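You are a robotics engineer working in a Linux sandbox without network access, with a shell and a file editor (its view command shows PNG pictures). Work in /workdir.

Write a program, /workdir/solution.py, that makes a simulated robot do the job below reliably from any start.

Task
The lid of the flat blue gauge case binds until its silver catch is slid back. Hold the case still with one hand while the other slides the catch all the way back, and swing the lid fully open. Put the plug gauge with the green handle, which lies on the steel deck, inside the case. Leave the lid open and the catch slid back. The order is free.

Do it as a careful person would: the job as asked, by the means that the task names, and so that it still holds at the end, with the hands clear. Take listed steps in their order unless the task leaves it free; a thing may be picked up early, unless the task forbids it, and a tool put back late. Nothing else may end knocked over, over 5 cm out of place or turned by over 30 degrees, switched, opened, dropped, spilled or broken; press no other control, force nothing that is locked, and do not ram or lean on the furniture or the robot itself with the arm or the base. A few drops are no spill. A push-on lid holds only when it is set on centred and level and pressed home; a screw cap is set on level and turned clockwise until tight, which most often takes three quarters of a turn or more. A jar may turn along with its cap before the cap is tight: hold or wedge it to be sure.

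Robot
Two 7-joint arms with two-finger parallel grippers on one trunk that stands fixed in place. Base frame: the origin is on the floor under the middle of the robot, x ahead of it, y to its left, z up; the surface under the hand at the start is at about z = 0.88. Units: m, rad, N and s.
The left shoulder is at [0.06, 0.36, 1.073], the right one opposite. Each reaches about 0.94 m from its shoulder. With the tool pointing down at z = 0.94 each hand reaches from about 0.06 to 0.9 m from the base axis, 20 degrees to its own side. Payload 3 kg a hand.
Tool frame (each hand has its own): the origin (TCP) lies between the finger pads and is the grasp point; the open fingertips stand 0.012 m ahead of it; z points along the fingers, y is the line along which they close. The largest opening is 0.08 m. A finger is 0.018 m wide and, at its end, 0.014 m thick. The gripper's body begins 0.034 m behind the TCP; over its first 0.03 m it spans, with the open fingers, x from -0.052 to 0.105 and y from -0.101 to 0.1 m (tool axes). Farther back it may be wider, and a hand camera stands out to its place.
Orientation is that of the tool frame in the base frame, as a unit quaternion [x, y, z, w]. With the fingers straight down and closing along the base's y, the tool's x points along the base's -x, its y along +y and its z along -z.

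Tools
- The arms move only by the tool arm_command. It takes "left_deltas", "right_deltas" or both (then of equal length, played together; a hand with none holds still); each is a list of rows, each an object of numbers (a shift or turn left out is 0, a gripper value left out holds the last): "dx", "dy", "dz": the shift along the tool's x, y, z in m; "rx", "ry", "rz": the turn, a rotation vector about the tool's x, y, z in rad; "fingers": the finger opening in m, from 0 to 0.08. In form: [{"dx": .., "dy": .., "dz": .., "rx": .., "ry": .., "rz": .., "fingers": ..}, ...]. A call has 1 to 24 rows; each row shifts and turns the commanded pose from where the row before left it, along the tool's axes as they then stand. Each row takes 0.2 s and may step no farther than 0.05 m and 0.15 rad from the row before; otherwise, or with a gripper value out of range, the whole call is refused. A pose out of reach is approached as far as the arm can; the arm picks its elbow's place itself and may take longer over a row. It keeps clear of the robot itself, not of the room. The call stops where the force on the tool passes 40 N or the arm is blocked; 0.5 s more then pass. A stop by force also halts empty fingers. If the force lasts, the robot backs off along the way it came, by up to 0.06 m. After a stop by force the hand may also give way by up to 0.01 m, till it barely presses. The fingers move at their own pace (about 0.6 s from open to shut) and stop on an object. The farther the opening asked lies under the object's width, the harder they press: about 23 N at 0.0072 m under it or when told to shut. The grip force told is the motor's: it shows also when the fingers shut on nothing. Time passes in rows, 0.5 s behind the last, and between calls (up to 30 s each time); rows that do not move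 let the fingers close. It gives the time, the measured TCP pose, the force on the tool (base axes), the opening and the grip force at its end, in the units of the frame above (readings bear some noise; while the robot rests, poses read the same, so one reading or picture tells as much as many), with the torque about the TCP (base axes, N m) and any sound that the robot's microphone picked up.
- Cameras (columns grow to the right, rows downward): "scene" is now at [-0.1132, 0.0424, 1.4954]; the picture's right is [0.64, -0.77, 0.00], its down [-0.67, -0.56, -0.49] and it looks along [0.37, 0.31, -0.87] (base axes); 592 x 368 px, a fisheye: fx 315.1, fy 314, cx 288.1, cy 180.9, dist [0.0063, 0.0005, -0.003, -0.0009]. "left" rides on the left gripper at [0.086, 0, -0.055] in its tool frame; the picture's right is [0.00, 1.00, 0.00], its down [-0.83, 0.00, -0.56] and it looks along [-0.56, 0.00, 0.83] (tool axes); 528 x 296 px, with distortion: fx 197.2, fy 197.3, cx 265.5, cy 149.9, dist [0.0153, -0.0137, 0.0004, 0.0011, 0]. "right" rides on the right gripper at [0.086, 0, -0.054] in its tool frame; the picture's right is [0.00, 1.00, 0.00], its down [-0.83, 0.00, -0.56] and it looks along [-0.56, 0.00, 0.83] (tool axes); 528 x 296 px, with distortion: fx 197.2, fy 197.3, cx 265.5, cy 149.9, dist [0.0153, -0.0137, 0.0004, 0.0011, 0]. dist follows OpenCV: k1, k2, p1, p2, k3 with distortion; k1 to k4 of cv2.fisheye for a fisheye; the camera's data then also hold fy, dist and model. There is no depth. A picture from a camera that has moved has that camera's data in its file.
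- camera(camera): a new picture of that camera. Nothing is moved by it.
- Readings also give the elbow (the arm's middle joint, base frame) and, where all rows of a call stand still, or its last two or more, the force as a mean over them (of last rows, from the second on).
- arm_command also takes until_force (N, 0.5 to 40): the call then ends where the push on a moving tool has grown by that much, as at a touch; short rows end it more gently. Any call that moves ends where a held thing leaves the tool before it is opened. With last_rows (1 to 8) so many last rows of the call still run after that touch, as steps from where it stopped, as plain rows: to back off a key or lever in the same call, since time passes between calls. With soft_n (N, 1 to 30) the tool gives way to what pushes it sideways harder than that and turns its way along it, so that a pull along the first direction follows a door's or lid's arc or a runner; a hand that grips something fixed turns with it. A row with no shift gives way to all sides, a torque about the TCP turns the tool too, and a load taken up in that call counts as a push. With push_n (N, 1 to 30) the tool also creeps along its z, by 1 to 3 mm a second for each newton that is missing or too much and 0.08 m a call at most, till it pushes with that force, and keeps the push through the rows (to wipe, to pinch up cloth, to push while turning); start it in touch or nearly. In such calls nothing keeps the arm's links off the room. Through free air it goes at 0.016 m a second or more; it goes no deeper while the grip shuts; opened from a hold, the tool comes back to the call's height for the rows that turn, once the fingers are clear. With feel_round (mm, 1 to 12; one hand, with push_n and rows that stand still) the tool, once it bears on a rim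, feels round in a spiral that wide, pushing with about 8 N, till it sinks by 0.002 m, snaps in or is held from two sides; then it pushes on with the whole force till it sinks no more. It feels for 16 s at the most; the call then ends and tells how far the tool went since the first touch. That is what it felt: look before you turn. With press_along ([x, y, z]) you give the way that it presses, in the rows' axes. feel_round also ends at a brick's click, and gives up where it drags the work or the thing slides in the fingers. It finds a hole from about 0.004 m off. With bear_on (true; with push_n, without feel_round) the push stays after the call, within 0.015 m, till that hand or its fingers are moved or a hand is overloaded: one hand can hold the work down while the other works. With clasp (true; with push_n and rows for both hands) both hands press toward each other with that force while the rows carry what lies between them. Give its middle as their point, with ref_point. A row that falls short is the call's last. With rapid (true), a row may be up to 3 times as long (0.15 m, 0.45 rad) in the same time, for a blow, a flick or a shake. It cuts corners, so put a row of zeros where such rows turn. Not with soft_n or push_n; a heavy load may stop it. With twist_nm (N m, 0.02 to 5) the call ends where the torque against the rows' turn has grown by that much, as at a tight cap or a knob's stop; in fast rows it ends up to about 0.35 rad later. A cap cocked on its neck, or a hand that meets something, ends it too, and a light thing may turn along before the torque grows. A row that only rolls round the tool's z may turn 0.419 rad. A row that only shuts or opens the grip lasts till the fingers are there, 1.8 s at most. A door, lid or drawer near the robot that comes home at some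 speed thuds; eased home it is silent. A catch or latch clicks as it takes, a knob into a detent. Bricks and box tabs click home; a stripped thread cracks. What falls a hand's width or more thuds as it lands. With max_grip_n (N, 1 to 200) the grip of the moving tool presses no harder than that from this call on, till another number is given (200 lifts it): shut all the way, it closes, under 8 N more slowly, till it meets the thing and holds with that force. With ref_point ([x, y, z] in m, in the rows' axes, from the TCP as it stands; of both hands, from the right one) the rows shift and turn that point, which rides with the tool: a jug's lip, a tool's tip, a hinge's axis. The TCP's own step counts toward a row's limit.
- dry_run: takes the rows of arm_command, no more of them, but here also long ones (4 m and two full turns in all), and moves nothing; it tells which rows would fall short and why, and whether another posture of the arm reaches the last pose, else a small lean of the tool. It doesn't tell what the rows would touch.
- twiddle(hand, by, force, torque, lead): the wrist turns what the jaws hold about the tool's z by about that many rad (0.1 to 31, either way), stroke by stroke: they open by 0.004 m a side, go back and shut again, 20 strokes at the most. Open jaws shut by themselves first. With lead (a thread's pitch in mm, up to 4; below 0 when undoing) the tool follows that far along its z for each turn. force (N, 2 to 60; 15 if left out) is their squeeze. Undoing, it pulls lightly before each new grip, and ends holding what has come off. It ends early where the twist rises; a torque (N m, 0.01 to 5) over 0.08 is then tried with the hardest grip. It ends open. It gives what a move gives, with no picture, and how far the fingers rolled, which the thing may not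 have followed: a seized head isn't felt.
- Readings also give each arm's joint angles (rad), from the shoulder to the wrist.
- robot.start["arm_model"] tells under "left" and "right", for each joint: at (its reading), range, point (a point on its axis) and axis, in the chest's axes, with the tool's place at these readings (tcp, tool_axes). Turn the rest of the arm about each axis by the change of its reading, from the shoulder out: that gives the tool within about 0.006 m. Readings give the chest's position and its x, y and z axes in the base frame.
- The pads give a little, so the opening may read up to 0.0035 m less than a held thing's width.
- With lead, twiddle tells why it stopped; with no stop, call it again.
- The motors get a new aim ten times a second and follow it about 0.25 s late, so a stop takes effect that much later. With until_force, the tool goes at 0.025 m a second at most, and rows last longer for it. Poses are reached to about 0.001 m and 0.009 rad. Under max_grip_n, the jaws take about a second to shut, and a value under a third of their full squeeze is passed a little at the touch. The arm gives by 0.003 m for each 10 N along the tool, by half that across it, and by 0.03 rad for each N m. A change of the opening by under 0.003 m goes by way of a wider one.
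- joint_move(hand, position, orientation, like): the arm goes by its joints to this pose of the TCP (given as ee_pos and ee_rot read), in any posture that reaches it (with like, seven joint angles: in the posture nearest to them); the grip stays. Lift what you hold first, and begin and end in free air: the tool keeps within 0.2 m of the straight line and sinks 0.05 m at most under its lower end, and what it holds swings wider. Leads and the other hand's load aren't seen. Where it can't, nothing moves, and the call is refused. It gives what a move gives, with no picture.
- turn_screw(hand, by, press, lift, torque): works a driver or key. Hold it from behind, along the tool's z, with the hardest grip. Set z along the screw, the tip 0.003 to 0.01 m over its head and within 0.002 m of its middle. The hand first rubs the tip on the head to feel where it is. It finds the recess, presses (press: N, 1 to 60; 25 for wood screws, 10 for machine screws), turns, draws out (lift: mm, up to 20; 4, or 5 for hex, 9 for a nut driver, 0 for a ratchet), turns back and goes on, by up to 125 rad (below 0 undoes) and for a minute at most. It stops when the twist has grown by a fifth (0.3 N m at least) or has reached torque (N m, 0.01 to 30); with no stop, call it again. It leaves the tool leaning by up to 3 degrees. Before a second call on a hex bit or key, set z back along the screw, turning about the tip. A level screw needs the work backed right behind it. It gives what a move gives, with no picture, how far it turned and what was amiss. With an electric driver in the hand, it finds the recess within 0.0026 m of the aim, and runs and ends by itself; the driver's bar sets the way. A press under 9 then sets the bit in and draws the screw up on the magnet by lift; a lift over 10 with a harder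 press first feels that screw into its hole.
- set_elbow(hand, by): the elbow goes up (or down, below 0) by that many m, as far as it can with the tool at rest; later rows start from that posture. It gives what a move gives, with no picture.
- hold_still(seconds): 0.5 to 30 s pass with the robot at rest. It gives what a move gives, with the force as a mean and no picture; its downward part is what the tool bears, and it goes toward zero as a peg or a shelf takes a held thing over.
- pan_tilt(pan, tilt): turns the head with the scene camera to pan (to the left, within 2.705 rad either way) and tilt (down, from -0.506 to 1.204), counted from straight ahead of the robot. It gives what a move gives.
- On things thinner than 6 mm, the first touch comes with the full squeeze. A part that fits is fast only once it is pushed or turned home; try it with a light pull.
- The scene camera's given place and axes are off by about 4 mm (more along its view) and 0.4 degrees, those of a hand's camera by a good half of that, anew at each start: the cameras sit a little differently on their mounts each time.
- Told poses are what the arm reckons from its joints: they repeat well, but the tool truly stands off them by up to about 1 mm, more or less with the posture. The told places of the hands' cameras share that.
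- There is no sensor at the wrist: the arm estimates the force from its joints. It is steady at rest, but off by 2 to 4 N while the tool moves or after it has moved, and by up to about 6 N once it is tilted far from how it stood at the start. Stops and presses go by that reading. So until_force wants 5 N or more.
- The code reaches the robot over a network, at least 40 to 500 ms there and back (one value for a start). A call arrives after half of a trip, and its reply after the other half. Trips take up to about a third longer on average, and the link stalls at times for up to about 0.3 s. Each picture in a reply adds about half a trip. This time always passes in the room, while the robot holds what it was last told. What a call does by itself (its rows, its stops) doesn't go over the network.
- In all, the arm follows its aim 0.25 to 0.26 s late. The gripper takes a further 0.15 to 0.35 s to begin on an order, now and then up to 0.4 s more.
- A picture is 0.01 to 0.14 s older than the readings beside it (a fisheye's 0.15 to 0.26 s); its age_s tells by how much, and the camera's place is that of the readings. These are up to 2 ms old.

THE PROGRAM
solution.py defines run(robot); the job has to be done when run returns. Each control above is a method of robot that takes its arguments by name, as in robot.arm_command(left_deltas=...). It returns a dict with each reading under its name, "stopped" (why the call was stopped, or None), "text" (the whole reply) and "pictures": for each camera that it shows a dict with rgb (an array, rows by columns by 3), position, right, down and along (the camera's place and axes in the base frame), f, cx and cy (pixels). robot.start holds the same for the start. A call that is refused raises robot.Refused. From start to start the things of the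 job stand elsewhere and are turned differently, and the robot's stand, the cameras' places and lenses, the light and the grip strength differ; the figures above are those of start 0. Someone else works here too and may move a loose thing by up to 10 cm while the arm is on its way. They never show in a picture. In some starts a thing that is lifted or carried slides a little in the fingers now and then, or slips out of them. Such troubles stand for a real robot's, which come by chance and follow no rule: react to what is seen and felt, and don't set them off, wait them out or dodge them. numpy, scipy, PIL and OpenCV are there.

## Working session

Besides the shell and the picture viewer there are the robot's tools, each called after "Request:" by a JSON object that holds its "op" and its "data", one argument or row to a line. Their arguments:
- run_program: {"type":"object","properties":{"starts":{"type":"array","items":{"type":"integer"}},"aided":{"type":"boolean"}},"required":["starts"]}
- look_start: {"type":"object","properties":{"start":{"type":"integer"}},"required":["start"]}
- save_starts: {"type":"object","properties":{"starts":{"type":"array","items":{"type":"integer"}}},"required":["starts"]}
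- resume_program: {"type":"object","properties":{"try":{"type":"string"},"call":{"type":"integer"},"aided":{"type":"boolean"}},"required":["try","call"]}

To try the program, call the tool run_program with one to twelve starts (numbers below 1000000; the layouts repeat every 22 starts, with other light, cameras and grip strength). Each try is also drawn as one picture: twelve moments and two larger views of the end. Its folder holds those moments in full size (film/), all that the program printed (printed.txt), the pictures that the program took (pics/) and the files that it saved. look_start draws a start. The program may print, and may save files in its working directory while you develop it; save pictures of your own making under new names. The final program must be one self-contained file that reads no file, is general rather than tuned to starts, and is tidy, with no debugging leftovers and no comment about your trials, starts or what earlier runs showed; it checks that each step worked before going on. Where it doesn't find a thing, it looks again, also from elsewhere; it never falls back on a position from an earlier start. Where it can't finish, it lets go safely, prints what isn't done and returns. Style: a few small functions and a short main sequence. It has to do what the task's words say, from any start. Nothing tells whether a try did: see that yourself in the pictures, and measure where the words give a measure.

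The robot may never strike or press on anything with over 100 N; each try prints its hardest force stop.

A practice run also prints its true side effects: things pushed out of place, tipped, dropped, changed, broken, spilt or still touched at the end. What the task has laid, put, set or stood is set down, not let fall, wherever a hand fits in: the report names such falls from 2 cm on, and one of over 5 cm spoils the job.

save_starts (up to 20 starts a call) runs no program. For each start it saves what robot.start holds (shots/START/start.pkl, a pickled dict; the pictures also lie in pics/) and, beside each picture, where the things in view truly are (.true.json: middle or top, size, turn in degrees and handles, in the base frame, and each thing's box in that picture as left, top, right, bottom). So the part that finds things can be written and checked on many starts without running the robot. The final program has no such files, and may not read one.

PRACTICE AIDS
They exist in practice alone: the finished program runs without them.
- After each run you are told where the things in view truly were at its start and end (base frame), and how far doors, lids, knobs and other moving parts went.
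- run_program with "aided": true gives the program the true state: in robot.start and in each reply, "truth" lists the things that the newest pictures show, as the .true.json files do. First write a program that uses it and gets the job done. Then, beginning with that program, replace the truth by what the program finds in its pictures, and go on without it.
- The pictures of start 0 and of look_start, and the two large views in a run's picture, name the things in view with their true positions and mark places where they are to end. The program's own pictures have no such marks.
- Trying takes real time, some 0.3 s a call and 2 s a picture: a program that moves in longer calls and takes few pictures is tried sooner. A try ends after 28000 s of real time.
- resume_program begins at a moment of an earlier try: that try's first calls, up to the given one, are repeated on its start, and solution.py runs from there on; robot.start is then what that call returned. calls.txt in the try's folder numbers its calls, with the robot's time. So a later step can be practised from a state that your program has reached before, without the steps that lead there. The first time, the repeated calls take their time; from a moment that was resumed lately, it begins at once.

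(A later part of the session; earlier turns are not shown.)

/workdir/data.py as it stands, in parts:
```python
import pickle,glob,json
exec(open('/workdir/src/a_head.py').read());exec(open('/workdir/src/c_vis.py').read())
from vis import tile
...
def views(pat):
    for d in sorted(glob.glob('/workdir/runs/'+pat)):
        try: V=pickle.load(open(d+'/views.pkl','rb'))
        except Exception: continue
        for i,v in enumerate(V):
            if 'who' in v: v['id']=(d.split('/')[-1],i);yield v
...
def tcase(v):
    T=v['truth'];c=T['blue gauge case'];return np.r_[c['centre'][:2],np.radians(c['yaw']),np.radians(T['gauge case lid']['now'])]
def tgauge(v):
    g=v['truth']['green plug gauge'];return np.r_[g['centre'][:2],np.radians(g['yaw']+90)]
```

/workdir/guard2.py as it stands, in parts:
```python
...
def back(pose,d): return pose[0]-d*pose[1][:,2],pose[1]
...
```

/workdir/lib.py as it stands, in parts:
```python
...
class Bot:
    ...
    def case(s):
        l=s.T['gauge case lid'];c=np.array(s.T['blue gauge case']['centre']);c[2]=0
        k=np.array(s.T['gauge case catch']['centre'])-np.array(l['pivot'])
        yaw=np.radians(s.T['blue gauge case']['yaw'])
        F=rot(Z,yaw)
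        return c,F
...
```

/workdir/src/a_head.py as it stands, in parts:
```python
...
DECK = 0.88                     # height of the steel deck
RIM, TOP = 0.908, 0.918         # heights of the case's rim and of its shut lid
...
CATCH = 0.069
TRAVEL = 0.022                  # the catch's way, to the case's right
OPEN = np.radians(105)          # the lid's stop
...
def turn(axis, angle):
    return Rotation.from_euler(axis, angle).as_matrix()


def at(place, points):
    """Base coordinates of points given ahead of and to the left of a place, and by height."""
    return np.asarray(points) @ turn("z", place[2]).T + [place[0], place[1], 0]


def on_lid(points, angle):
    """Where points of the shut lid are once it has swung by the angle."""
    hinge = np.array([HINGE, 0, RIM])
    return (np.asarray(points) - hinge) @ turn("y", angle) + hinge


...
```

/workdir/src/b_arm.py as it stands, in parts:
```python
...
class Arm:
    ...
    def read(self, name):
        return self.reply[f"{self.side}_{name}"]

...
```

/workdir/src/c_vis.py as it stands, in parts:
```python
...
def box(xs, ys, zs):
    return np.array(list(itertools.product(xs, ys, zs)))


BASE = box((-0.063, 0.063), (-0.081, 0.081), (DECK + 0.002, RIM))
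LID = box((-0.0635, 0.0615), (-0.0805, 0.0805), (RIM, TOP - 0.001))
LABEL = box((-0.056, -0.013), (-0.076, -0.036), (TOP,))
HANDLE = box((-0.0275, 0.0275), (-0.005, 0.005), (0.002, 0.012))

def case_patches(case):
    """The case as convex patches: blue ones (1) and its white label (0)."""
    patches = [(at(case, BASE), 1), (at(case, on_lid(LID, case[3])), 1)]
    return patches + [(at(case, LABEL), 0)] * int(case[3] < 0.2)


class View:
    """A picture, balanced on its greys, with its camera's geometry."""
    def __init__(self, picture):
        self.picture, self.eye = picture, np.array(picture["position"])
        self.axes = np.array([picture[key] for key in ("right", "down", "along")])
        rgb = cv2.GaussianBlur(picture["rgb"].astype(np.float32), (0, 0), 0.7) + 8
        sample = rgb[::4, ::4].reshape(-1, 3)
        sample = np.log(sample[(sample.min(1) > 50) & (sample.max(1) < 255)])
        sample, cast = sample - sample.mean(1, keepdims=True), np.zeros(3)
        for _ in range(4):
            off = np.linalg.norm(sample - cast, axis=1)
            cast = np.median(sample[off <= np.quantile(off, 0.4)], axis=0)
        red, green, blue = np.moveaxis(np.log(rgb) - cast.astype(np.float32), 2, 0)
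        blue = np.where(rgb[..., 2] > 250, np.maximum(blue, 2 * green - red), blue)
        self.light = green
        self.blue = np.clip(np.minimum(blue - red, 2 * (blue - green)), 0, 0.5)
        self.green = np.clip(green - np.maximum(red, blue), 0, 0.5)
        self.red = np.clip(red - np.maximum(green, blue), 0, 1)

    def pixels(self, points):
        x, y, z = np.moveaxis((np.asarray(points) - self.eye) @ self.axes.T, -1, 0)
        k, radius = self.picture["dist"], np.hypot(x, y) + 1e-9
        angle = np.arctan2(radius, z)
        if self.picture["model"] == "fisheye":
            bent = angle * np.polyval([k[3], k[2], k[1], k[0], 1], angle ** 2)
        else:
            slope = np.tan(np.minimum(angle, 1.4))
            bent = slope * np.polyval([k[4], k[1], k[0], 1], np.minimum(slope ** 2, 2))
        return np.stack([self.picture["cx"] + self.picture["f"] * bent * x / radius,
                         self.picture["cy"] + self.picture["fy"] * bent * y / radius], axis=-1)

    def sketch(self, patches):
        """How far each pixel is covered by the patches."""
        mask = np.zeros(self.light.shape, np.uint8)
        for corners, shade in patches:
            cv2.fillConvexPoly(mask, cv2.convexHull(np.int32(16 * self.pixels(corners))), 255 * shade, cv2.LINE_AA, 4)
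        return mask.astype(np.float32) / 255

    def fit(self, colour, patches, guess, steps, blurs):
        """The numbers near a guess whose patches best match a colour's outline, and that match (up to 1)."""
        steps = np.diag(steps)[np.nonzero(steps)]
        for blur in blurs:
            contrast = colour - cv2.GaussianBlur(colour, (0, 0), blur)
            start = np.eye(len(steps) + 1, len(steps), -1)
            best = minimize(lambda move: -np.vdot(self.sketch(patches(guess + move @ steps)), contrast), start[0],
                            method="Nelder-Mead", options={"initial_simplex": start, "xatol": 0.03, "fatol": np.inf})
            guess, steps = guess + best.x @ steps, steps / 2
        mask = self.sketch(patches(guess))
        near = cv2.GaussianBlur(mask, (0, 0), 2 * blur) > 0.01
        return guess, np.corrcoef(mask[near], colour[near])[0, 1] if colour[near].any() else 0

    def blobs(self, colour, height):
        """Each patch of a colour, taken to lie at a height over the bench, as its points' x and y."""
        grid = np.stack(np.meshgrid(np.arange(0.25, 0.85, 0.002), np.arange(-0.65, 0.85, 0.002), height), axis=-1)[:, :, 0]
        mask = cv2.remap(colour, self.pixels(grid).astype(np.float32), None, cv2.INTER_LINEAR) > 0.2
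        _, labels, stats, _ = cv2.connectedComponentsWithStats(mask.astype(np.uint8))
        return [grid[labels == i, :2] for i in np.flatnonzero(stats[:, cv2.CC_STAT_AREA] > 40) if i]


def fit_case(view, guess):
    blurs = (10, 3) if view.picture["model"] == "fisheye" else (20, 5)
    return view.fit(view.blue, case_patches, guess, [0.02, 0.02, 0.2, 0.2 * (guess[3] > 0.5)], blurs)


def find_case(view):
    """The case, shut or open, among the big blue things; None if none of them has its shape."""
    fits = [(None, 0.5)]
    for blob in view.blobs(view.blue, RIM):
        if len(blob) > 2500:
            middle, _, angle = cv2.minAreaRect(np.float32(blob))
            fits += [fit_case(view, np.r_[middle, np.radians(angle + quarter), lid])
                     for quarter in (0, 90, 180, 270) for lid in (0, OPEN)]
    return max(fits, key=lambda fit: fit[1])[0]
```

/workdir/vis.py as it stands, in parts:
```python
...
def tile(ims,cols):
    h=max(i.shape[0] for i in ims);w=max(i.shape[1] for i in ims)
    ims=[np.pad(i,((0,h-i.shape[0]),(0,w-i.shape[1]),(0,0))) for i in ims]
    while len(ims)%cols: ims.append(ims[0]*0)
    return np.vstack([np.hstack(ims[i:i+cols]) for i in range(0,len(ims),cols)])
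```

View /workdir/pics/v.png

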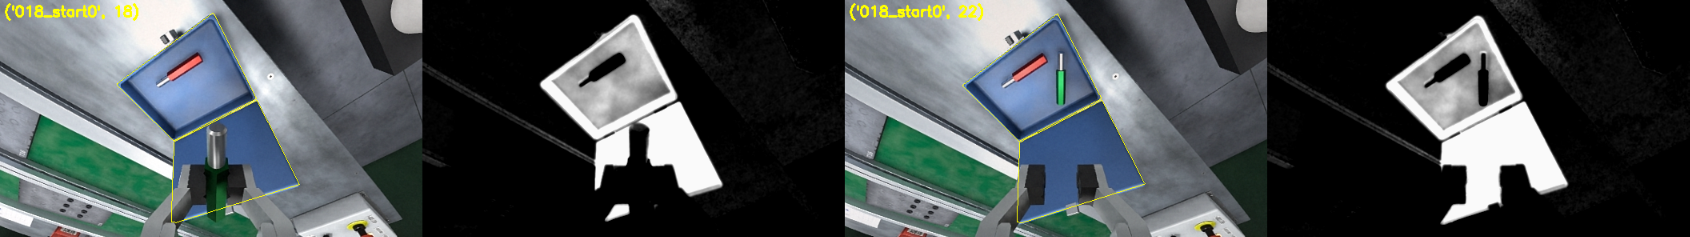

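```bash
cd /workdir && python - <<'E'
s=open('src/c_vis.py').read()
s=s[:s.index('    def fit(self')]+'''    def fit(self, colour, patches, guess, steps, blurs):
        """The numbers near a guess whose patches best cover a colour, and how well they do (up to 1)."""
        steps = np.diag(steps)[np.nonzero(steps)]
        start = np.eye(len(steps) + 1, len(steps), -1)
        for blur in blurs:
            contrast = colour - cv2.GaussianBlur(colour, (0, 0), blur)
            best = minimize(lambda move: -np.vdot(self.sketch(patches(guess + move @ steps)), contrast), start[0],
                            method="Nelder-Mead", options={"initial_simplex": start, "xatol": 0.03, "fatol": np.inf})
            guess, steps = guess + best.x @ steps, steps / 2
        mask, colour = self.sketch(patches(guess))[self.clear], colour[self.clear]
        near = cv2.GaussianBlur(mask, (0, 0), 2 * blurs[-1]) > 0.01
        return guess, np.corrcoef(mask[near], colour[near])[0, 1] if colour[near].any() else 0

    def sample(self, colour, grid):
        return cv2.remap(colour, self.pixels(grid).astype(np.float32), None, cv2.INTER_LINEAR)

    def blobs(self, colour, height):
        """Each patch of a colour, taken to lie at a height over the bench, as its points' x and y."""
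        grid = lattice(np.arange(0.25, 0.85, 0.002), np.arange(-0.65, 0.85, 0.002), height)
        _, labels, stats, _ = cv2.connectedComponentsWithStats(np.uint8(self.sample(colour, grid) > 0.2))
        return [np.float32(grid[labels == i, :2]) for i in np.flatnonzero(stats[:, cv2.CC_STAT_AREA] > 40) if i]


def best_of(fits, least):
    return max([(None, least)] + fits, key=lambda fit: fit[1])[0]


def fit_case(view, guess):
    blurs = (10, 3) if view.is_head else (50, 16, 5)
    return view.fit(view.blue, case_patches, guess, [0.02, 0.02, 0.2, 0.2 * (guess[3] > 0.5)], blurs)


def find_case(view, known):
    """The case, shut and anywhere or about as it was known; None if nothing blue has its shape."""
    guesses = [known + [x, y, 0, 0] for x in (-0.06, 0, 0.06) for y in (-0.06, 0, 0.06) if known is not None]
    for blob in view.blobs(view.blue, RIM):
        middle, size, angle = cv2.minAreaRect(blob)
        if min(size) > 0.1:
            guesses += [np.r_[middle, np.radians(angle + quarter), 0] for quarter in (0, 90, 180, 270)]
    return best_of([fit_case(view, guess) for guess in guesses], 0.8)


def find_gauge(view):
    """The green gauge by its handle; its tip is at the end where the steel has stripes of light."""
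    fits = []
    for blob in view.blobs(view.green, DECK + 0.007):
        middle, size, angle = cv2.minAreaRect(blob)
        if 0.035 < max(size) < 0.09 and min(size) < 0.035:
            guess = np.r_[middle, np.radians(angle + 90 * (size[1] > size[0]))]
            fits.append(view.fit(view.green, lambda place: [(at(place, HANDLE), 1)], guess, [0.004, 0.004, 0.1], (4,)))
    handle = best_of(fits, 0.6)
    if handle is None:
        return None
    tip = lattice(np.linspace(0.035, 0.048, 10), np.linspace(-0.007, 0.007, 15), DECK + 0.008)
    handle = max(handle, handle + [0, 0, np.pi], key=lambda place: view.sample(view.light, at(place, tip)).mean(0).std())
    return np.r_[at(handle, [0.0125, 0, 0])[:2], handle[2]]
'''
s=s.replace('''BASE = box''','''def lattice(xs, ys, height):
    return box(xs, ys, (height,)).reshape(len(xs), len(ys), 3)


BASE = box''')
s=s.replace("    return np.array(list(itertools.product(xs, ys, zs)))","    return np.stack(np.meshgrid(xs, ys, zs, indexing=\"ij\"), axis=-1).reshape(-1, 3)")
s=s.replace("(0.002, 0.012))","(DECK + 0.003, DECK + 0.011))").replace("(-0.005, 0.005)","(-0.006, 0.006)")
s=s.replace("on_lid(LID, case[3])), 1)]","on_lid(LID, min(case[3], OPEN + 0.05))), 1)]")
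s=s.replace('''        self.axes = np''','''        self.is_head = picture["model"] == "fisheye"
        self.clear = slice(None if self.is_head else int(picture["cy"] + 0.25 * picture["fy"]))
        self.axes = np''')
s=s.replace('if self.picture["model"] == "fisheye":','if self.is_head:')
open('src/c_vis.py','w').write(s)
E
cat > tv5.py <<'E'
from data import *
import time,sys,warnings
rng=np.random.default_rng(0)
res={}
for v in views('018*'):
    i=v['id'][1];key=i
    if v['who'][0]=='stow_gauge' and v['who'][1]=='see_case' and v['position'][2]>1.1: key=18
    elif i not in (1,2,3,10,11,13): continue
    V=View(v);t=tcase(v)
    for d in (0.0,0.02,0.04,0.06,0.1):
        a=rng.uniform(0,7);g=t+np.r_[d*np.cos(a),d*np.sin(a),rng.normal(0,0.07),0]
        c,q=fit_case(V,g)
        e=np.linalg.norm(c[:2]-t[:2]);m=np.linalg.norm(c[:2]-g[:2])
        res.setdefault(key,[]).append((d,e,m,q,np.degrees(abs(c[2]-t[2]))))
for k,r in res.items():
    r=np.array(r);ok=(r[:,1]<0.007)&(r[:,4]<3)
    print(k,'conv',[round(ok[r[:,0]==d].mean(),2) for d in np.unique(r[:,0])],'q good',r[ok,3].min().round(2),'bad',r[~ok][:,[0,1,2,3]].round(2).tolist())
E
python tv5.py
cat > tv6.py <<'E'
from data import *
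import time,sys,warnings
for v in views(sys.argv[1]):
    w=v['who']
    if not(v['cam']=='scene' and v['id'][1]!=9 or 'see_gauge' in w or (w[0]=='stow_gauge' and v['truth']['green plug gauge']['centre'][2]<0.895)): continue
    if 'green plug gauge' not in v['seen']: continue
    V=View(v);t=tgauge(v);g=find_gauge(V)
    tip = lattice(np.linspace(0.035, 0.048, 10), np.linspace(-0.007, 0.007, 15), DECK + 0.008)
    h=np.r_[at(t,[-0.0125,0,0])[:2],t[2]]
    if g is not None: h=np.r_[at(g,[-0.0125,0,0])[:2],g[2]+np.pi*(np.cos(g[2]-t[2])<0)]
    s=[V.sample(V.light, at(p, tip)).mean(0).std() for p in (h,h+[0,0,np.pi])]
    q=V.fit(V.green, lambda place: [(at(place, HANDLE), 1)], h, [0.004, 0.004, 0.1], (4,))[1]
    print(v['id'],v['cam'],round(v['position'][2],2),v['truth']['green plug gauge']['centre'][2],None if g is None else np.r_[(g[:2]-t[:2])@turn('z',t[2])[:2,:2]*1000,(np.degrees(g[2]-t[2])+180)%360-180].round(1),np.round(s,2),round(q,2))
E
python tv6.py '018*' | sort -k3,4 -s
```

```text
1 conv [np.float64(1.0), np.float64(1.0), np.float64(1.0), np.float64(0.75), np.float64(0.75)] q good 0.9 bad [[0.06, 0.03, 0.05, 0.72], [0.1, 0.02, 0.08, 0.68], [0.06, 0.03, 0.07, 0.79], [0.1, 0.03, 0.09, 0.73], [0.06, 0.03, 0.07, 0.74], [0.1, 0.04, 0.1, 0.74]]
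2 conv [np.float64(1.0), np.float64(1.0), np.float64(1.0), np.float64(1.0), np.float64(0.83)] q good 0.73 bad [[0.1, 0.03, 0.13, 0.78], [0.1, 0.03, 0.13, 0.77]]
3 conv [np.float64(1.0), np.float64(1.0), np.float64(1.0), np.float64(1.0), np.float64(1.0)] q good 0.83 bad []
10 conv [np.float64(1.0), np.float64(1.0), np.float64(1.0), np.float64(1.0), np.float64(0.83)] q good 0.94 bad [[0.1, 0.02, 0.08, 0.72], [0.1, 0.03, 0.1, 0.76]]
11 conv [np.float64(1.0), np.float64(1.0), np.float64(1.0), np.float64(1.0), np.float64(0.92)] q good 0.92 bad [[0.1, 0.05, 0.1, 0.58]]
13 conv [np.float64(0.83), np.float64(0.67), np.float64(0.67), np.float64(0.58), np.float64(0.58)] q good 0.82 bad [[0.02, 0.01, 0.02, 0.87], [0.1, 0.01, 0.11, 0.87], [0.1, 0.14, 0.09, 0.6], [0.06, 0.01, 0.06, 0.82], [0.0, 0.01, 0.01, 0.84], [0.04, 0.04, 0.03, 0.79], [0.06, 0.01, 0.07, 0.84], [0.1, 0.01, 0.11, 0.84], [0.02, 0.01, 0.02, 0.83], [0.04, 0.01, 0.03, 0.83], [0.06, 0.01, 0.05, 0.83], [0.1, 0.01, 0.1, 0.83], [0.02, 0.01, 0.02, 0.8], [0.04, 0.01, 0.04, 0.8], [0.06, 0.01, 0.05, 0.8], [0.0, 0.01, 0.01, 0.81], [0.02, 0.01, 0.02, 0.81], [0.04, 0.01, 0.03, 0.81], [0.06, 0.05, 0.03, 0.81], [0.1, 0.14, 0.07, 0.66]]
18 conv [np.float64(1.0), np.float64(1.0), np.float64(1.0), np.float64(1.0), np.float64(0.84)] q good 0.8 bad [[0.1, 0.11, 0.03, 0.23], [0.1, 0.07, 0.12, 0.62], [0.1, 0.06, 0.15, 0.47]]
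('018_start0', 20) left 0.95 0.892 None [0.2 0.5] 0.05
('018_start3', 20) left 0.95 0.892 None [0.64 0.1 ] 0.12
('018_start5', 23) left 0.95 0.891 None [0.54 0.31] 0
('018_start6', 20) left 0.95 0.891 None [0.2  0.49] 0
('018_start7', 20) left 0.96 0.892 None [0.39 0.43] -0.01
('018_start0', 16) left 1.0 0.887 [-2.1 -2.9  0.7] [0.56 0.03] 0.97
('018_start10', 16) left 1.0 0.887 [-4.6  0.8 -0.4] [0.42 0.05] 0.97
('018_start2', 16) left 1.0 0.887 [-5.2 -1.  -0.2] [0.4  0.01] 0.98
('018_start3', 16) left 1.0 0.887 [-4.7 -1.2  0.1] [0.38 0.02] 0.97
('018_start4', 16) left 1.0 0.887 [-7.4  2.4  1.2] [0.35 0.05] 0.96
('018_start5', 16) left 1.0 0.886 [-8.1  0.   3.8] [0.39 0.36] 0.91
('018_start5', 19) left 1.0 0.886 [-3.8 -0.7  0. ] [0.46 0.01] 0.97
('018_start6', 16) left 1.0 0.887 [-5.  -0.   0.4] [0.28 0.03] 0.98
('018_start7', 16) left 1.0 0.887 [-3.8 -1.7 -0.2] [0.33 0.  ] 0.98
('018_start9', 16) left 1.0 0.887 [ 2.3 -2.1 -0.1] [0.22 0.07] 0.98
('018_start7', 21) left 1.02 0.89 [-5.6 -1.6  1.4] [0.52 0.16] 0.91
('018_start0', 21) left 1.03 0.89 [-5.8 -3.3  0.2] [0.41 0.1 ] 0.93
('018_start3', 21) left 1.03 0.89 [-5.4 -2.3  1.6] [0.62 0.14] 0.87
('018_start5', 24) left 1.03 0.89 [-6.1  0.  -0.4] [0.63 0.1 ] 0.91
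('018_start6', 21) left 1.03 0.89 [-4.7  0.5  1.1] [0.48 0.2 ] 0.92
('018_start6', 22) left 1.12 0.89 [-0.8  0.5 -0.1] [0.32 0.09] 0.96
('018_start0', 22) left 1.13 0.89 [-2.1 -3.  -0.2] [0.31 0.16] 0.96
('018_start3', 22) left 1.13 0.89 [-1.2 -2.1  0.2] [0.38 0.15] 0.95
('018_start5', 25) left 1.13 0.89 [-2.3  0.6 -0.2] [0.35 0.13] 0.96
('018_start7', 22) left 1.13 0.89 [-0.9 -1.7  0.2] [0.38 0.14] 0.96
('018_start0', 15) left 1.16 0.887 [ 2.3 -3.   0.9] [0.26 0.  ] 0.91
('018_start10', 15) left 1.16 0.887 [-1.5  1.4 -1.3] [0.14 0.03] 0.88
('018_start10', 21) left 1.16 0.886 [ 1.5  1.3 -0.4] [0.24 0.01] 0.96
('018_start2', 15) left 1.16 0.887 [-0.8 -0.6  0.5] [0.22 0.01] 0.89
('018_start2', 21) left 1.16 0.006 None [0.02 0.35] 0
('018_start3', 15) left 1.16 0.887 [-1.6 -1.   0.9] [0.18 0.  ] 0.87
('018_start4', 15) left 1.16 0.887 [-4.9  1.6  2. ] [0.18 0.02] 0.83
('018_start4', 21) left 1.16 0.006 None [0.01 0.02] 0
('018_start5', 15) left 1.16 0.887 [-2.8  0.3 -0.3] [0.19 0.  ] 0.89
('018_start5', 18) left 1.16 0.886 [-0.7 -0.1  0.3] [0.2  0.02] 0.98
('018_start6', 15) left 1.16 0.887 [ 0.3 -0.6  0.6] [0.21 0.02] 0.97
('018_start7', 15) left 1.16 0.887 [-0.8 -1.3 -0. ] [0.2  0.01] 0.94
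('018_start9', 15) left 1.16 0.887 [ 3.1 -3.5 -0.7] [0.2  0.05] 0.94
('018_start12', 20) right 0.95 0.892 [12.1 -0.3 -0.2] [0.2  0.03] 0.79
('018_start15', 20) right 0.95 0.892 None [0.76 0.39] -0.04
('018_start11', 20) right 0.96 0.893 [12.4  0.5  2.2] [0.38 0.11] 0.81
('018_start11', 16) right 0.99 0.887 [-0.3  1.   0.3] [0.25 0.03] 0.98
('018_start15', 16) right 0.99 0.887 [-4.8 -3.7 -0.1] [0.37 0.01] 0.96
('018_start12', 16) right 1.0 0.887 [0.2 0.3 0.3] [0.24 0.09] 0.97
('018_start11', 21) right 1.02 0.89 [ 6.8 -1.  -0.7] [0.19 0.06] 0.94
('018_start12', 21) right 1.02 0.89 [2.4 0.  1.2] [0.13 0.09] 0.95
('018_start15', 21) right 1.02 0.89 [-5.7 -1.4 -0.1] [0.54 0.02] 0.95
('018_start11', 22) right 1.12 0.89 [4.1 0.2 0.4] [0.23 0.03] 0.97
('018_start12', 22) right 1.12 0.89 [-24.   -1.  179.3] [0.09 0.11] 0.95
('018_start15', 22) right 1.13 0.89 [-2.4 -1.4 -0.3] [0.27 0.05] 0.97
('018_start12', 15) right 1.15 0.887 [-1.5 -0.2 -2. ] [0.1  0.01] 0.88
('018_start11', 15) right 1.16 0.887 [-0.2  0.8  0.6] [0.24 0.04] 0.96
('018_start15', 15) right 1.16 0.887 [-0.6 -2.7  0.4] [0.27 0.03] 0.98
('018_start0', 0) scene 1.51 0.887 [ 1.6 -1.4  1.1] [0.12 0.01] 0.91
('018_start0', 14) scene 1.51 0.887 [ 1.9 -1.5  0.6] [0.12 0.01] 0.91
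('018_start0', 23) scene 1.51 0.89 [-12.    0.9  -5. ] [0.25 0.05] 0.71
('018_start10', 0) scene 1.51 0.887 [-9.7  2.6  3. ] [0.22 0.05] 0.81
('018_start10', 14) scene 1.51 0.887 [-9.3  2.2  1.7] [0.23 0.04] 0.81
('018_start10', 20) scene 1.51 1.209 None [0.01 0.01] 0
('018_start10', 22) scene 1.51 0.886 [ 2.6 -3.6  2.8] [0.15 0.05] 0.84
('018_start11', 0) scene 1.51 0.887 [-0.8  3.7 -0.7] [0.13 0.01] 0.82
('018_start11', 14) scene 1.51 0.887 [-2.6  3.2 -4.3] [0.09 0.01] 0.83
('018_start11', 23) scene 1.51 0.89 [ -23.    -3.7 -174.1] [0.03 0.12] 0.77
('018_start12', 0) scene 1.51 0.887 [ 5.4  0.8 -0.5] [0.04 0.03] 0.88
('018_start12', 14) scene 1.51 0.887 [ 5.6  0.8 -0.5] [0.03 0.03] 0.88
('018_start12', 23) scene 1.51 0.89 [12.3 18.8  8.1] [0.06 0.05] 0.66
('018_start15', 0) scene 1.51 0.887 [-16.7   3.2 177.4] [0.03 0.04] 0.81
('018_start15', 14) scene 1.51 0.887 [-16.9   3.1 177.8] [0.03 0.04] 0.81
('018_start15', 23) scene 1.51 0.89 [-10.5   7.5  -4.2] [0.09 0.01] 0.63
('018_start2', 0) scene 1.51 0.887 [  7.4 -12.7  -2.1] [0.06 0.01] 0.91
('018_start2', 14) scene 1.51 0.887 [  6.5 -13.3  -3.3] [0.05 0.01] 0.91
('018_start2', 20) scene 1.51 1.21 None [0.06 0.01] 0
('018_start2', 22) scene 1.51 0.006 None [0.02 0.13] 0
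('018_start3', 0) scene 1.51 0.887 [-18.3  12.3   0.5] [0.2  0.02] 0.88
('018_start3', 14) scene 1.51 0.887 [-18.1  12.2   0.2] [0.19 0.01] 0.88
('018_start3', 23) scene 1.51 0.89 [-18.4 -12.6   9.7] [0.36 0.09] 0.72
('018_start4', 0) scene 1.51 0.887 [-2.3  0.7 -1.6] [0.08 0.  ] 0.86
('018_start4', 14) scene 1.51 0.887 [-1.2  0.8 -1.7] [0.08 0.  ] 0.86
('018_start4', 20) scene 1.51 1.211 None [0.02 0.08] 0
('018_start4', 22) scene 1.51 0.006 None [0.08 0.01] 0
('018_start5', 0) scene 1.51 0.887 [  7.3 -15.1   0.4] [0.09 0.04] 0.9
('018_start5', 14) scene 1.51 0.887 [  7.6 -14.8  -2.5] [0.06 0.04] 0.91
('018_start5', 17) scene 1.51 0.886 [  6.  -13.6   0.5] [0.14 0.02] 0.92
('018_start5', 26) scene 1.51 0.89 [-15.4 -10.4   8. ] [0.24 0.16] 0.73
('018_start6', 0) scene 1.51 0.887 [11.8  6.2 -0.4] [0.08 0.06] 0.88
('018_start6', 14) scene 1.51 0.887 [12.5  5.2 -1. ] [0.09 0.06] 0.88
('018_start6', 23) scene 1.51 0.89 [-15.2  -9.1   6.7] [0.09 0.03] 0.65
('018_start7', 0) scene 1.51 0.887 [-11.8   8.4  -4.8] [0.17 0.06] 0.81
('018_start7', 14) scene 1.51 0.887 [-11.9   8.5  -3.8] [0.16 0.05] 0.81
('018_start7', 23) scene 1.51 0.89 None [0.06 0.14] 0.58
('018_start9', 0) scene 1.51 0.887 [-6.6 -6.5 -3. ] [0.17 0.02] 0.86
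('018_start9', 14) scene 1.51 0.887 [-6.3 -7.2 -3.3] [0.17 0.02] 0.86
('018_start9', 18) scene 1.51 0.006 None [0.16 0.01] 0
```

```bash
cd /workdir && cat place_opt.py | head -40; python - <<'E'
s=open('src/c_vis.py').read()
s=s.replace("on_lid(LID, min(case[3], OPEN + 0.05))), 1)]","on_lid(LID, case[3])), 1)]")
s=s.replace('''def fit_case(view, guess):
    blurs = (10, 3) if view.is_head else (50, 16, 5)
    return view.fit(view.blue, case_patches, guess, [0.02, 0.02, 0.2, 0.2 * (guess[3] > 0.5)], blurs)
''','''def fit_case(view, guess, swing=0.0):
    return view.fit(view.blue, case_patches, guess, [0.02, 0.02, 0.2, swing], (10, 3) if view.is_head else (20, 5))


def catch_travel(view, case):
    """How far the catch's dark tab stands back."""
    ways = np.linspace(-0.004, TRAVEL + 0.004, 61)
    light = view.sample(view.light, at(case, lattice((0.066, 0.069, 0.072), -ways, 0.926))).mean(0)
    return ways[light < 0.7 * light.min() + 0.3 * np.median(light)].mean()
''')
open('src/c_vis.py','w').write(s)
E
python tv5.py; cat > tv7.py <<'E'
from data import *
ims=[];R={}
for v in views('018*'):
    i=v['id'][1]
    if i not in (3,7,8): continue
    V=View(v);t=tcase(v);c,q=fit_case(V,t)
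    R.setdefault(i,[]).append((catch_travel(V,c)-v['truth']['gauge case catch']['now'])*1000)
    u=V.pixels(at(c,[CATCH,-0.011,0.92])).astype(int)
    im=cv2.resize(v['rgb'][u[1]-25:u[1]+25,u[0]-35:u[0]+35,::-1],None,fx=4,fy=4,interpolation=cv2.INTER_CUBIC)
    for y in (0,-0.022):
        for x in (0.066,0.072):
            p=(V.pixels(at(c,[x,y,0.926]))-u+[35,25]+0.5)*4;cv2.circle(im,p.astype(int),1,(0,255,255),-1)
    ims.append(im)
for i in R: print(i,np.round(R[i],1))
cv2.imwrite('pics/v.png',tile(ims,6))
E
python tv7.py
```

```text
import sys; sys.path.insert(0,'/workdir')
from lib import *
from scipy.optimize import differential_evolution
import itertools
def hull(pts,n=9):
    pts=np.array(pts,float);out=[]
    for a,b in itertools.combinations(pts,2): out+=list(a+np.linspace(0,1,n)[:,None]*(b-a))
    return np.array(out)
body=hull([(sx*x,sy*y,z) for sx in(1,-1) for sy in (1,-1) for x,y,z in((0.024,0.03,-0.034),(0.018,0.101,-0.034),(0.032,0.03,-0.06),(0.02,0.101,-0.1),(0.032,0.03,-0.1))],21)
box=hull([(x,y,z) for x in(-0.052,-0.03) for y in(-0.017,0.017) for z in(-0.04,-0.082)])
cam=hull([(x,y,z) for x in(0.08,0.11) for y in(-0.017,0.017) for z in(-0.045,-0.082)])
def fingers(w): return np.vstack([hull([(x,s*(w/2+t),z) for x in(-0.009,0.009) for t,z in((0,0.012),(0.014,0.012),(0.0,-0.034),(0.026,-0.034))]) for s in(1,-1)])
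def sdbox(P,lo,hi):
    c=(np.array(lo)+hi)/2;h=(np.array(hi)-lo)/2;q=np.abs(P-c)-h
def d_lid(P,a=105):
    H=np.array([-0.065,0,0.908]);Q=(P-H)@rot([0,-1,0],np.radians(a))+H
    return sdbox(Q,[-0.065,-0.081,0.908],[0.07,0.081,0.918]).min()
def d_wall(P):
    return min(sdbox(P,lo,hi).min() for lo,hi in(([-0.065,-0.082,0.88],[-0.058,0.082,0.908]),([0.058,-0.082,0.88],[0.065,0.082,0.908]),([-0.065,0.077,0.88],[0.065,0.082,0.908]),([-0.065,-0.082,0.88],[0.065,-0.077,0.908]),([0.06,-0.032,0.88],[0.075,-0.012,0.928])))
def d_red(P): return min(sdbox(P,[0.02,-0.042,0.883],[0.034,0.013,0.898]).min(),sdbox(P,[0.022,0.013,0.883],[0.032,0.038,0.896]).min())
def clear(v,w=0.019,full=False):
    x,y,psi,pitch,off=v
    g=np.array([np.cos(psi),np.sin(psi),0]);n=np.cross(Z,g)
    c=np.array([x,y,0.8905])
    G=np.array([c+g*t+n*s for t in np.linspace(-0.04,0.04,17) for s in(-0.0065,0.0065)])
    R=tool(-np.cos(pitch)*Z-np.sin(pitch)*g,-n)
    assert R[:,0]@g>0
    p=c+g*off;p[2]=0.8975
    Fi=fingers(w)@R.T+p;B=np.vstack([body,box])@R.T+p;C=cam@R.T+p
    d=dict(gw=d_wall(G),gr=d_red(G),fw=d_wall(Fi),fr=d_red(Fi),bl=d_lid(B),bw=d_wall(np.vstack([B,C])),cd=C[:,2].min()-0.895)
    return {k:round(1000*v,1) for k,v in d.items()} if full else min(d.values())
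if __name__=='__main__':
  for side in(1,-1):
    for pm in(0.001,0.17):
        r=differential_evolution(lambda v:-clear(v),[(-0.03,0.02),tuple(sorted((0,side*0.06))),tuple(sorted((0,side*1.3))),(0,pm),(-0.012,0.012)],seed=0,maxiter=40,popsize=10,polish=False)
        print(side,r.x,np.degrees(r.x[2:4]),clear(r.x,full=True))
1 conv [np.float64(1.0), np.float64(1.0), np.float64(0.83), np.float64(0.42), np.float64(0.25)] q good 0.9 bad [[0.06, 0.08, 0.03, 0.32], [0.1, 0.1, 0.01, 0.29], [0.1, 0.02, 0.08, 0.68], [0.06, 0.04, 0.02, 0.43], [0.06, 0.05, 0.01, 0.36], [0.06, 0.06, 0.02, 0.45], [0.1, 0.1, 0.01, 0.26], [0.04, 0.02, 0.04, 0.68], [0.06, 0.05, 0.01, 0.37], [0.1, 0.02, 0.09, 0.68], [0.1, 0.03, 0.09, 0.56], [0.06, 0.03, 0.09, 0.72], [0.1, 0.08, 0.03, 0.31], [0.1, 0.13, 0.04, 0.2], [0.1, 0.11, 0.02, 0.26], [0.04, 0.05, 0.02, 0.56], [0.06, 0.05, 0.04, 0.37], [0.1, 0.03, 0.13, 0.71]]
2 conv [np.float64(1.0), np.float64(1.0), np.float64(1.0), np.float64(0.67), np.float64(0.67)] q good 0.73 bad [[0.1, 0.16, 0.06, -0.06], [0.06, 0.1, 0.05, 0.42], [0.1, 0.1, 0.07, 0.43], [0.06, 0.06, 0.01, 0.44], [0.06, 0.1, 0.05, 0.41], [0.06, 0.09, 0.15, 0.32], [0.1, 0.05, 0.1, 0.48], [0.1, 0.11, 0.07, 0.42]]
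3 conv [np.float64(1.0), np.float64(1.0), np.float64(1.0), np.float64(0.92), np.float64(0.67)] q good 0.84 bad [[0.06, 0.06, 0.06, 0.41], [0.1, 0.02, 0.08, 0.64], [0.1, 0.12, 0.02, -0.08], [0.1, 0.11, 0.01, 0.14], [0.1, 0.03, 0.09, 0.5]]
10 conv [np.float64(1.0), np.float64(1.0), np.float64(1.0), np.float64(0.75), np.float64(0.5)] q good 0.94 bad [[0.1, 0.07, 0.04, 0.17], [0.06, 0.05, 0.01, 0.5], [0.1, 0.03, 0.07, 0.56], [0.1, 0.1, 0.02, 0.06], [0.06, 0.06, 0.02, 0.53], [0.1, 0.12, 0.11, 0.19], [0.06, 0.05, 0.01, 0.52], [0.1, 0.02, 0.08, 0.58], [0.1, 0.08, 0.02, -0.14]]
11 conv [np.float64(1.0), np.float64(1.0), np.float64(1.0), np.float64(0.92), np.float64(0.5)] q good 0.92 bad [[0.1, 0.15, 0.06, -0.41], [0.06, 0.05, 0.02, 0.54], [0.1, 0.03, 0.11, 0.48], [0.1, 0.07, 0.03, 0.28], [0.1, 0.03, 0.13, 0.55], [0.1, 0.12, 0.03, -0.2], [0.1, 0.14, 0.05, -0.45]]
13 conv [np.float64(1.0), np.float64(1.0), np.float64(0.67), np.float64(0.92), np.float64(0.33)] q good 0.83 bad [[0.1, 0.05, 0.06, 0.5], [0.1, 0.13, 0.1, 0.56], [0.04, 0.05, 0.02, 0.47], [0.04, 0.05, 0.01, 0.48], [0.1, 0.11, 0.01, 0.25], [0.1, 0.13, 0.05, 0.55], [0.04, 0.04, 0.03, 0.51], [0.1, 0.07, 0.04, 0.73], [0.1, 0.05, 0.05, 0.5], [0.04, 0.05, 0.03, 0.49], [0.1, 0.12, 0.02, 0.21], [0.06, 0.05, 0.03, 0.49], [0.1, 0.13, 0.07, 0.53]]
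18 conv [np.float64(1.0), np.float64(1.0), np.float64(0.84), np.float64(0.42), np.float64(0.42)] q good 0.8 bad [[0.06, 0.05, 0.01, 0.66], [0.1, 0.1, 0.03, 0.11], [0.1, 0.03, 0.1, 0.42], [0.06, 0.06, 0.02, 0.48], [0.1, 0.12, 0.02, -0.02], [0.1, 0.11, 0.03, 0.23], [0.1, 0.05, 0.06, 0.72], [0.06, 0.03, 0.09, 0.78], [0.06, 0.07, 0.02, 0.34], [0.06, 0.04, 0.02, 0.66], [0.06, 0.08, 0.05, 0.24], [0.1, 0.12, 0.07, 0.23], [0.04, 0.05, 0.01, 0.65], [0.06, 0.1, 0.06, 0.09], [0.06, 0.04, 0.02, 0.66], [0.1, 0.1, 0.05, 0.03], [0.06, 0.06, 0.02, 0.49], [0.1, 0.02, 0.09, 0.31], [0.04, 0.04, 0.02, 0.69], [0.06, 0.07, 0.03, 0.25], [0.1, 0.1, 0.01, 0.17], [0.04, 0.07, 0.04, 0.29], [0.06, 0.07, 0.05, 0.29], [0.1, 0.1, 0.11, 0.3], [0.1, 0.11, 0.09, 0.27]]
3 [ 0.5 -0.5  1.   1.   0.   0.2  0.5  0.2  0.8  0.   0.5 -0.2]
7 [ 0.3 -0.3  3.   0.3  0.3 -0.3  2.1 -0.8  0.9 -0.6  2.  -0.3]
8 [ 0.5 -0.7  0.8  1.3 -0.3  0.   0.3 -0.5  0.7  0.7  0.  -0.3]
```

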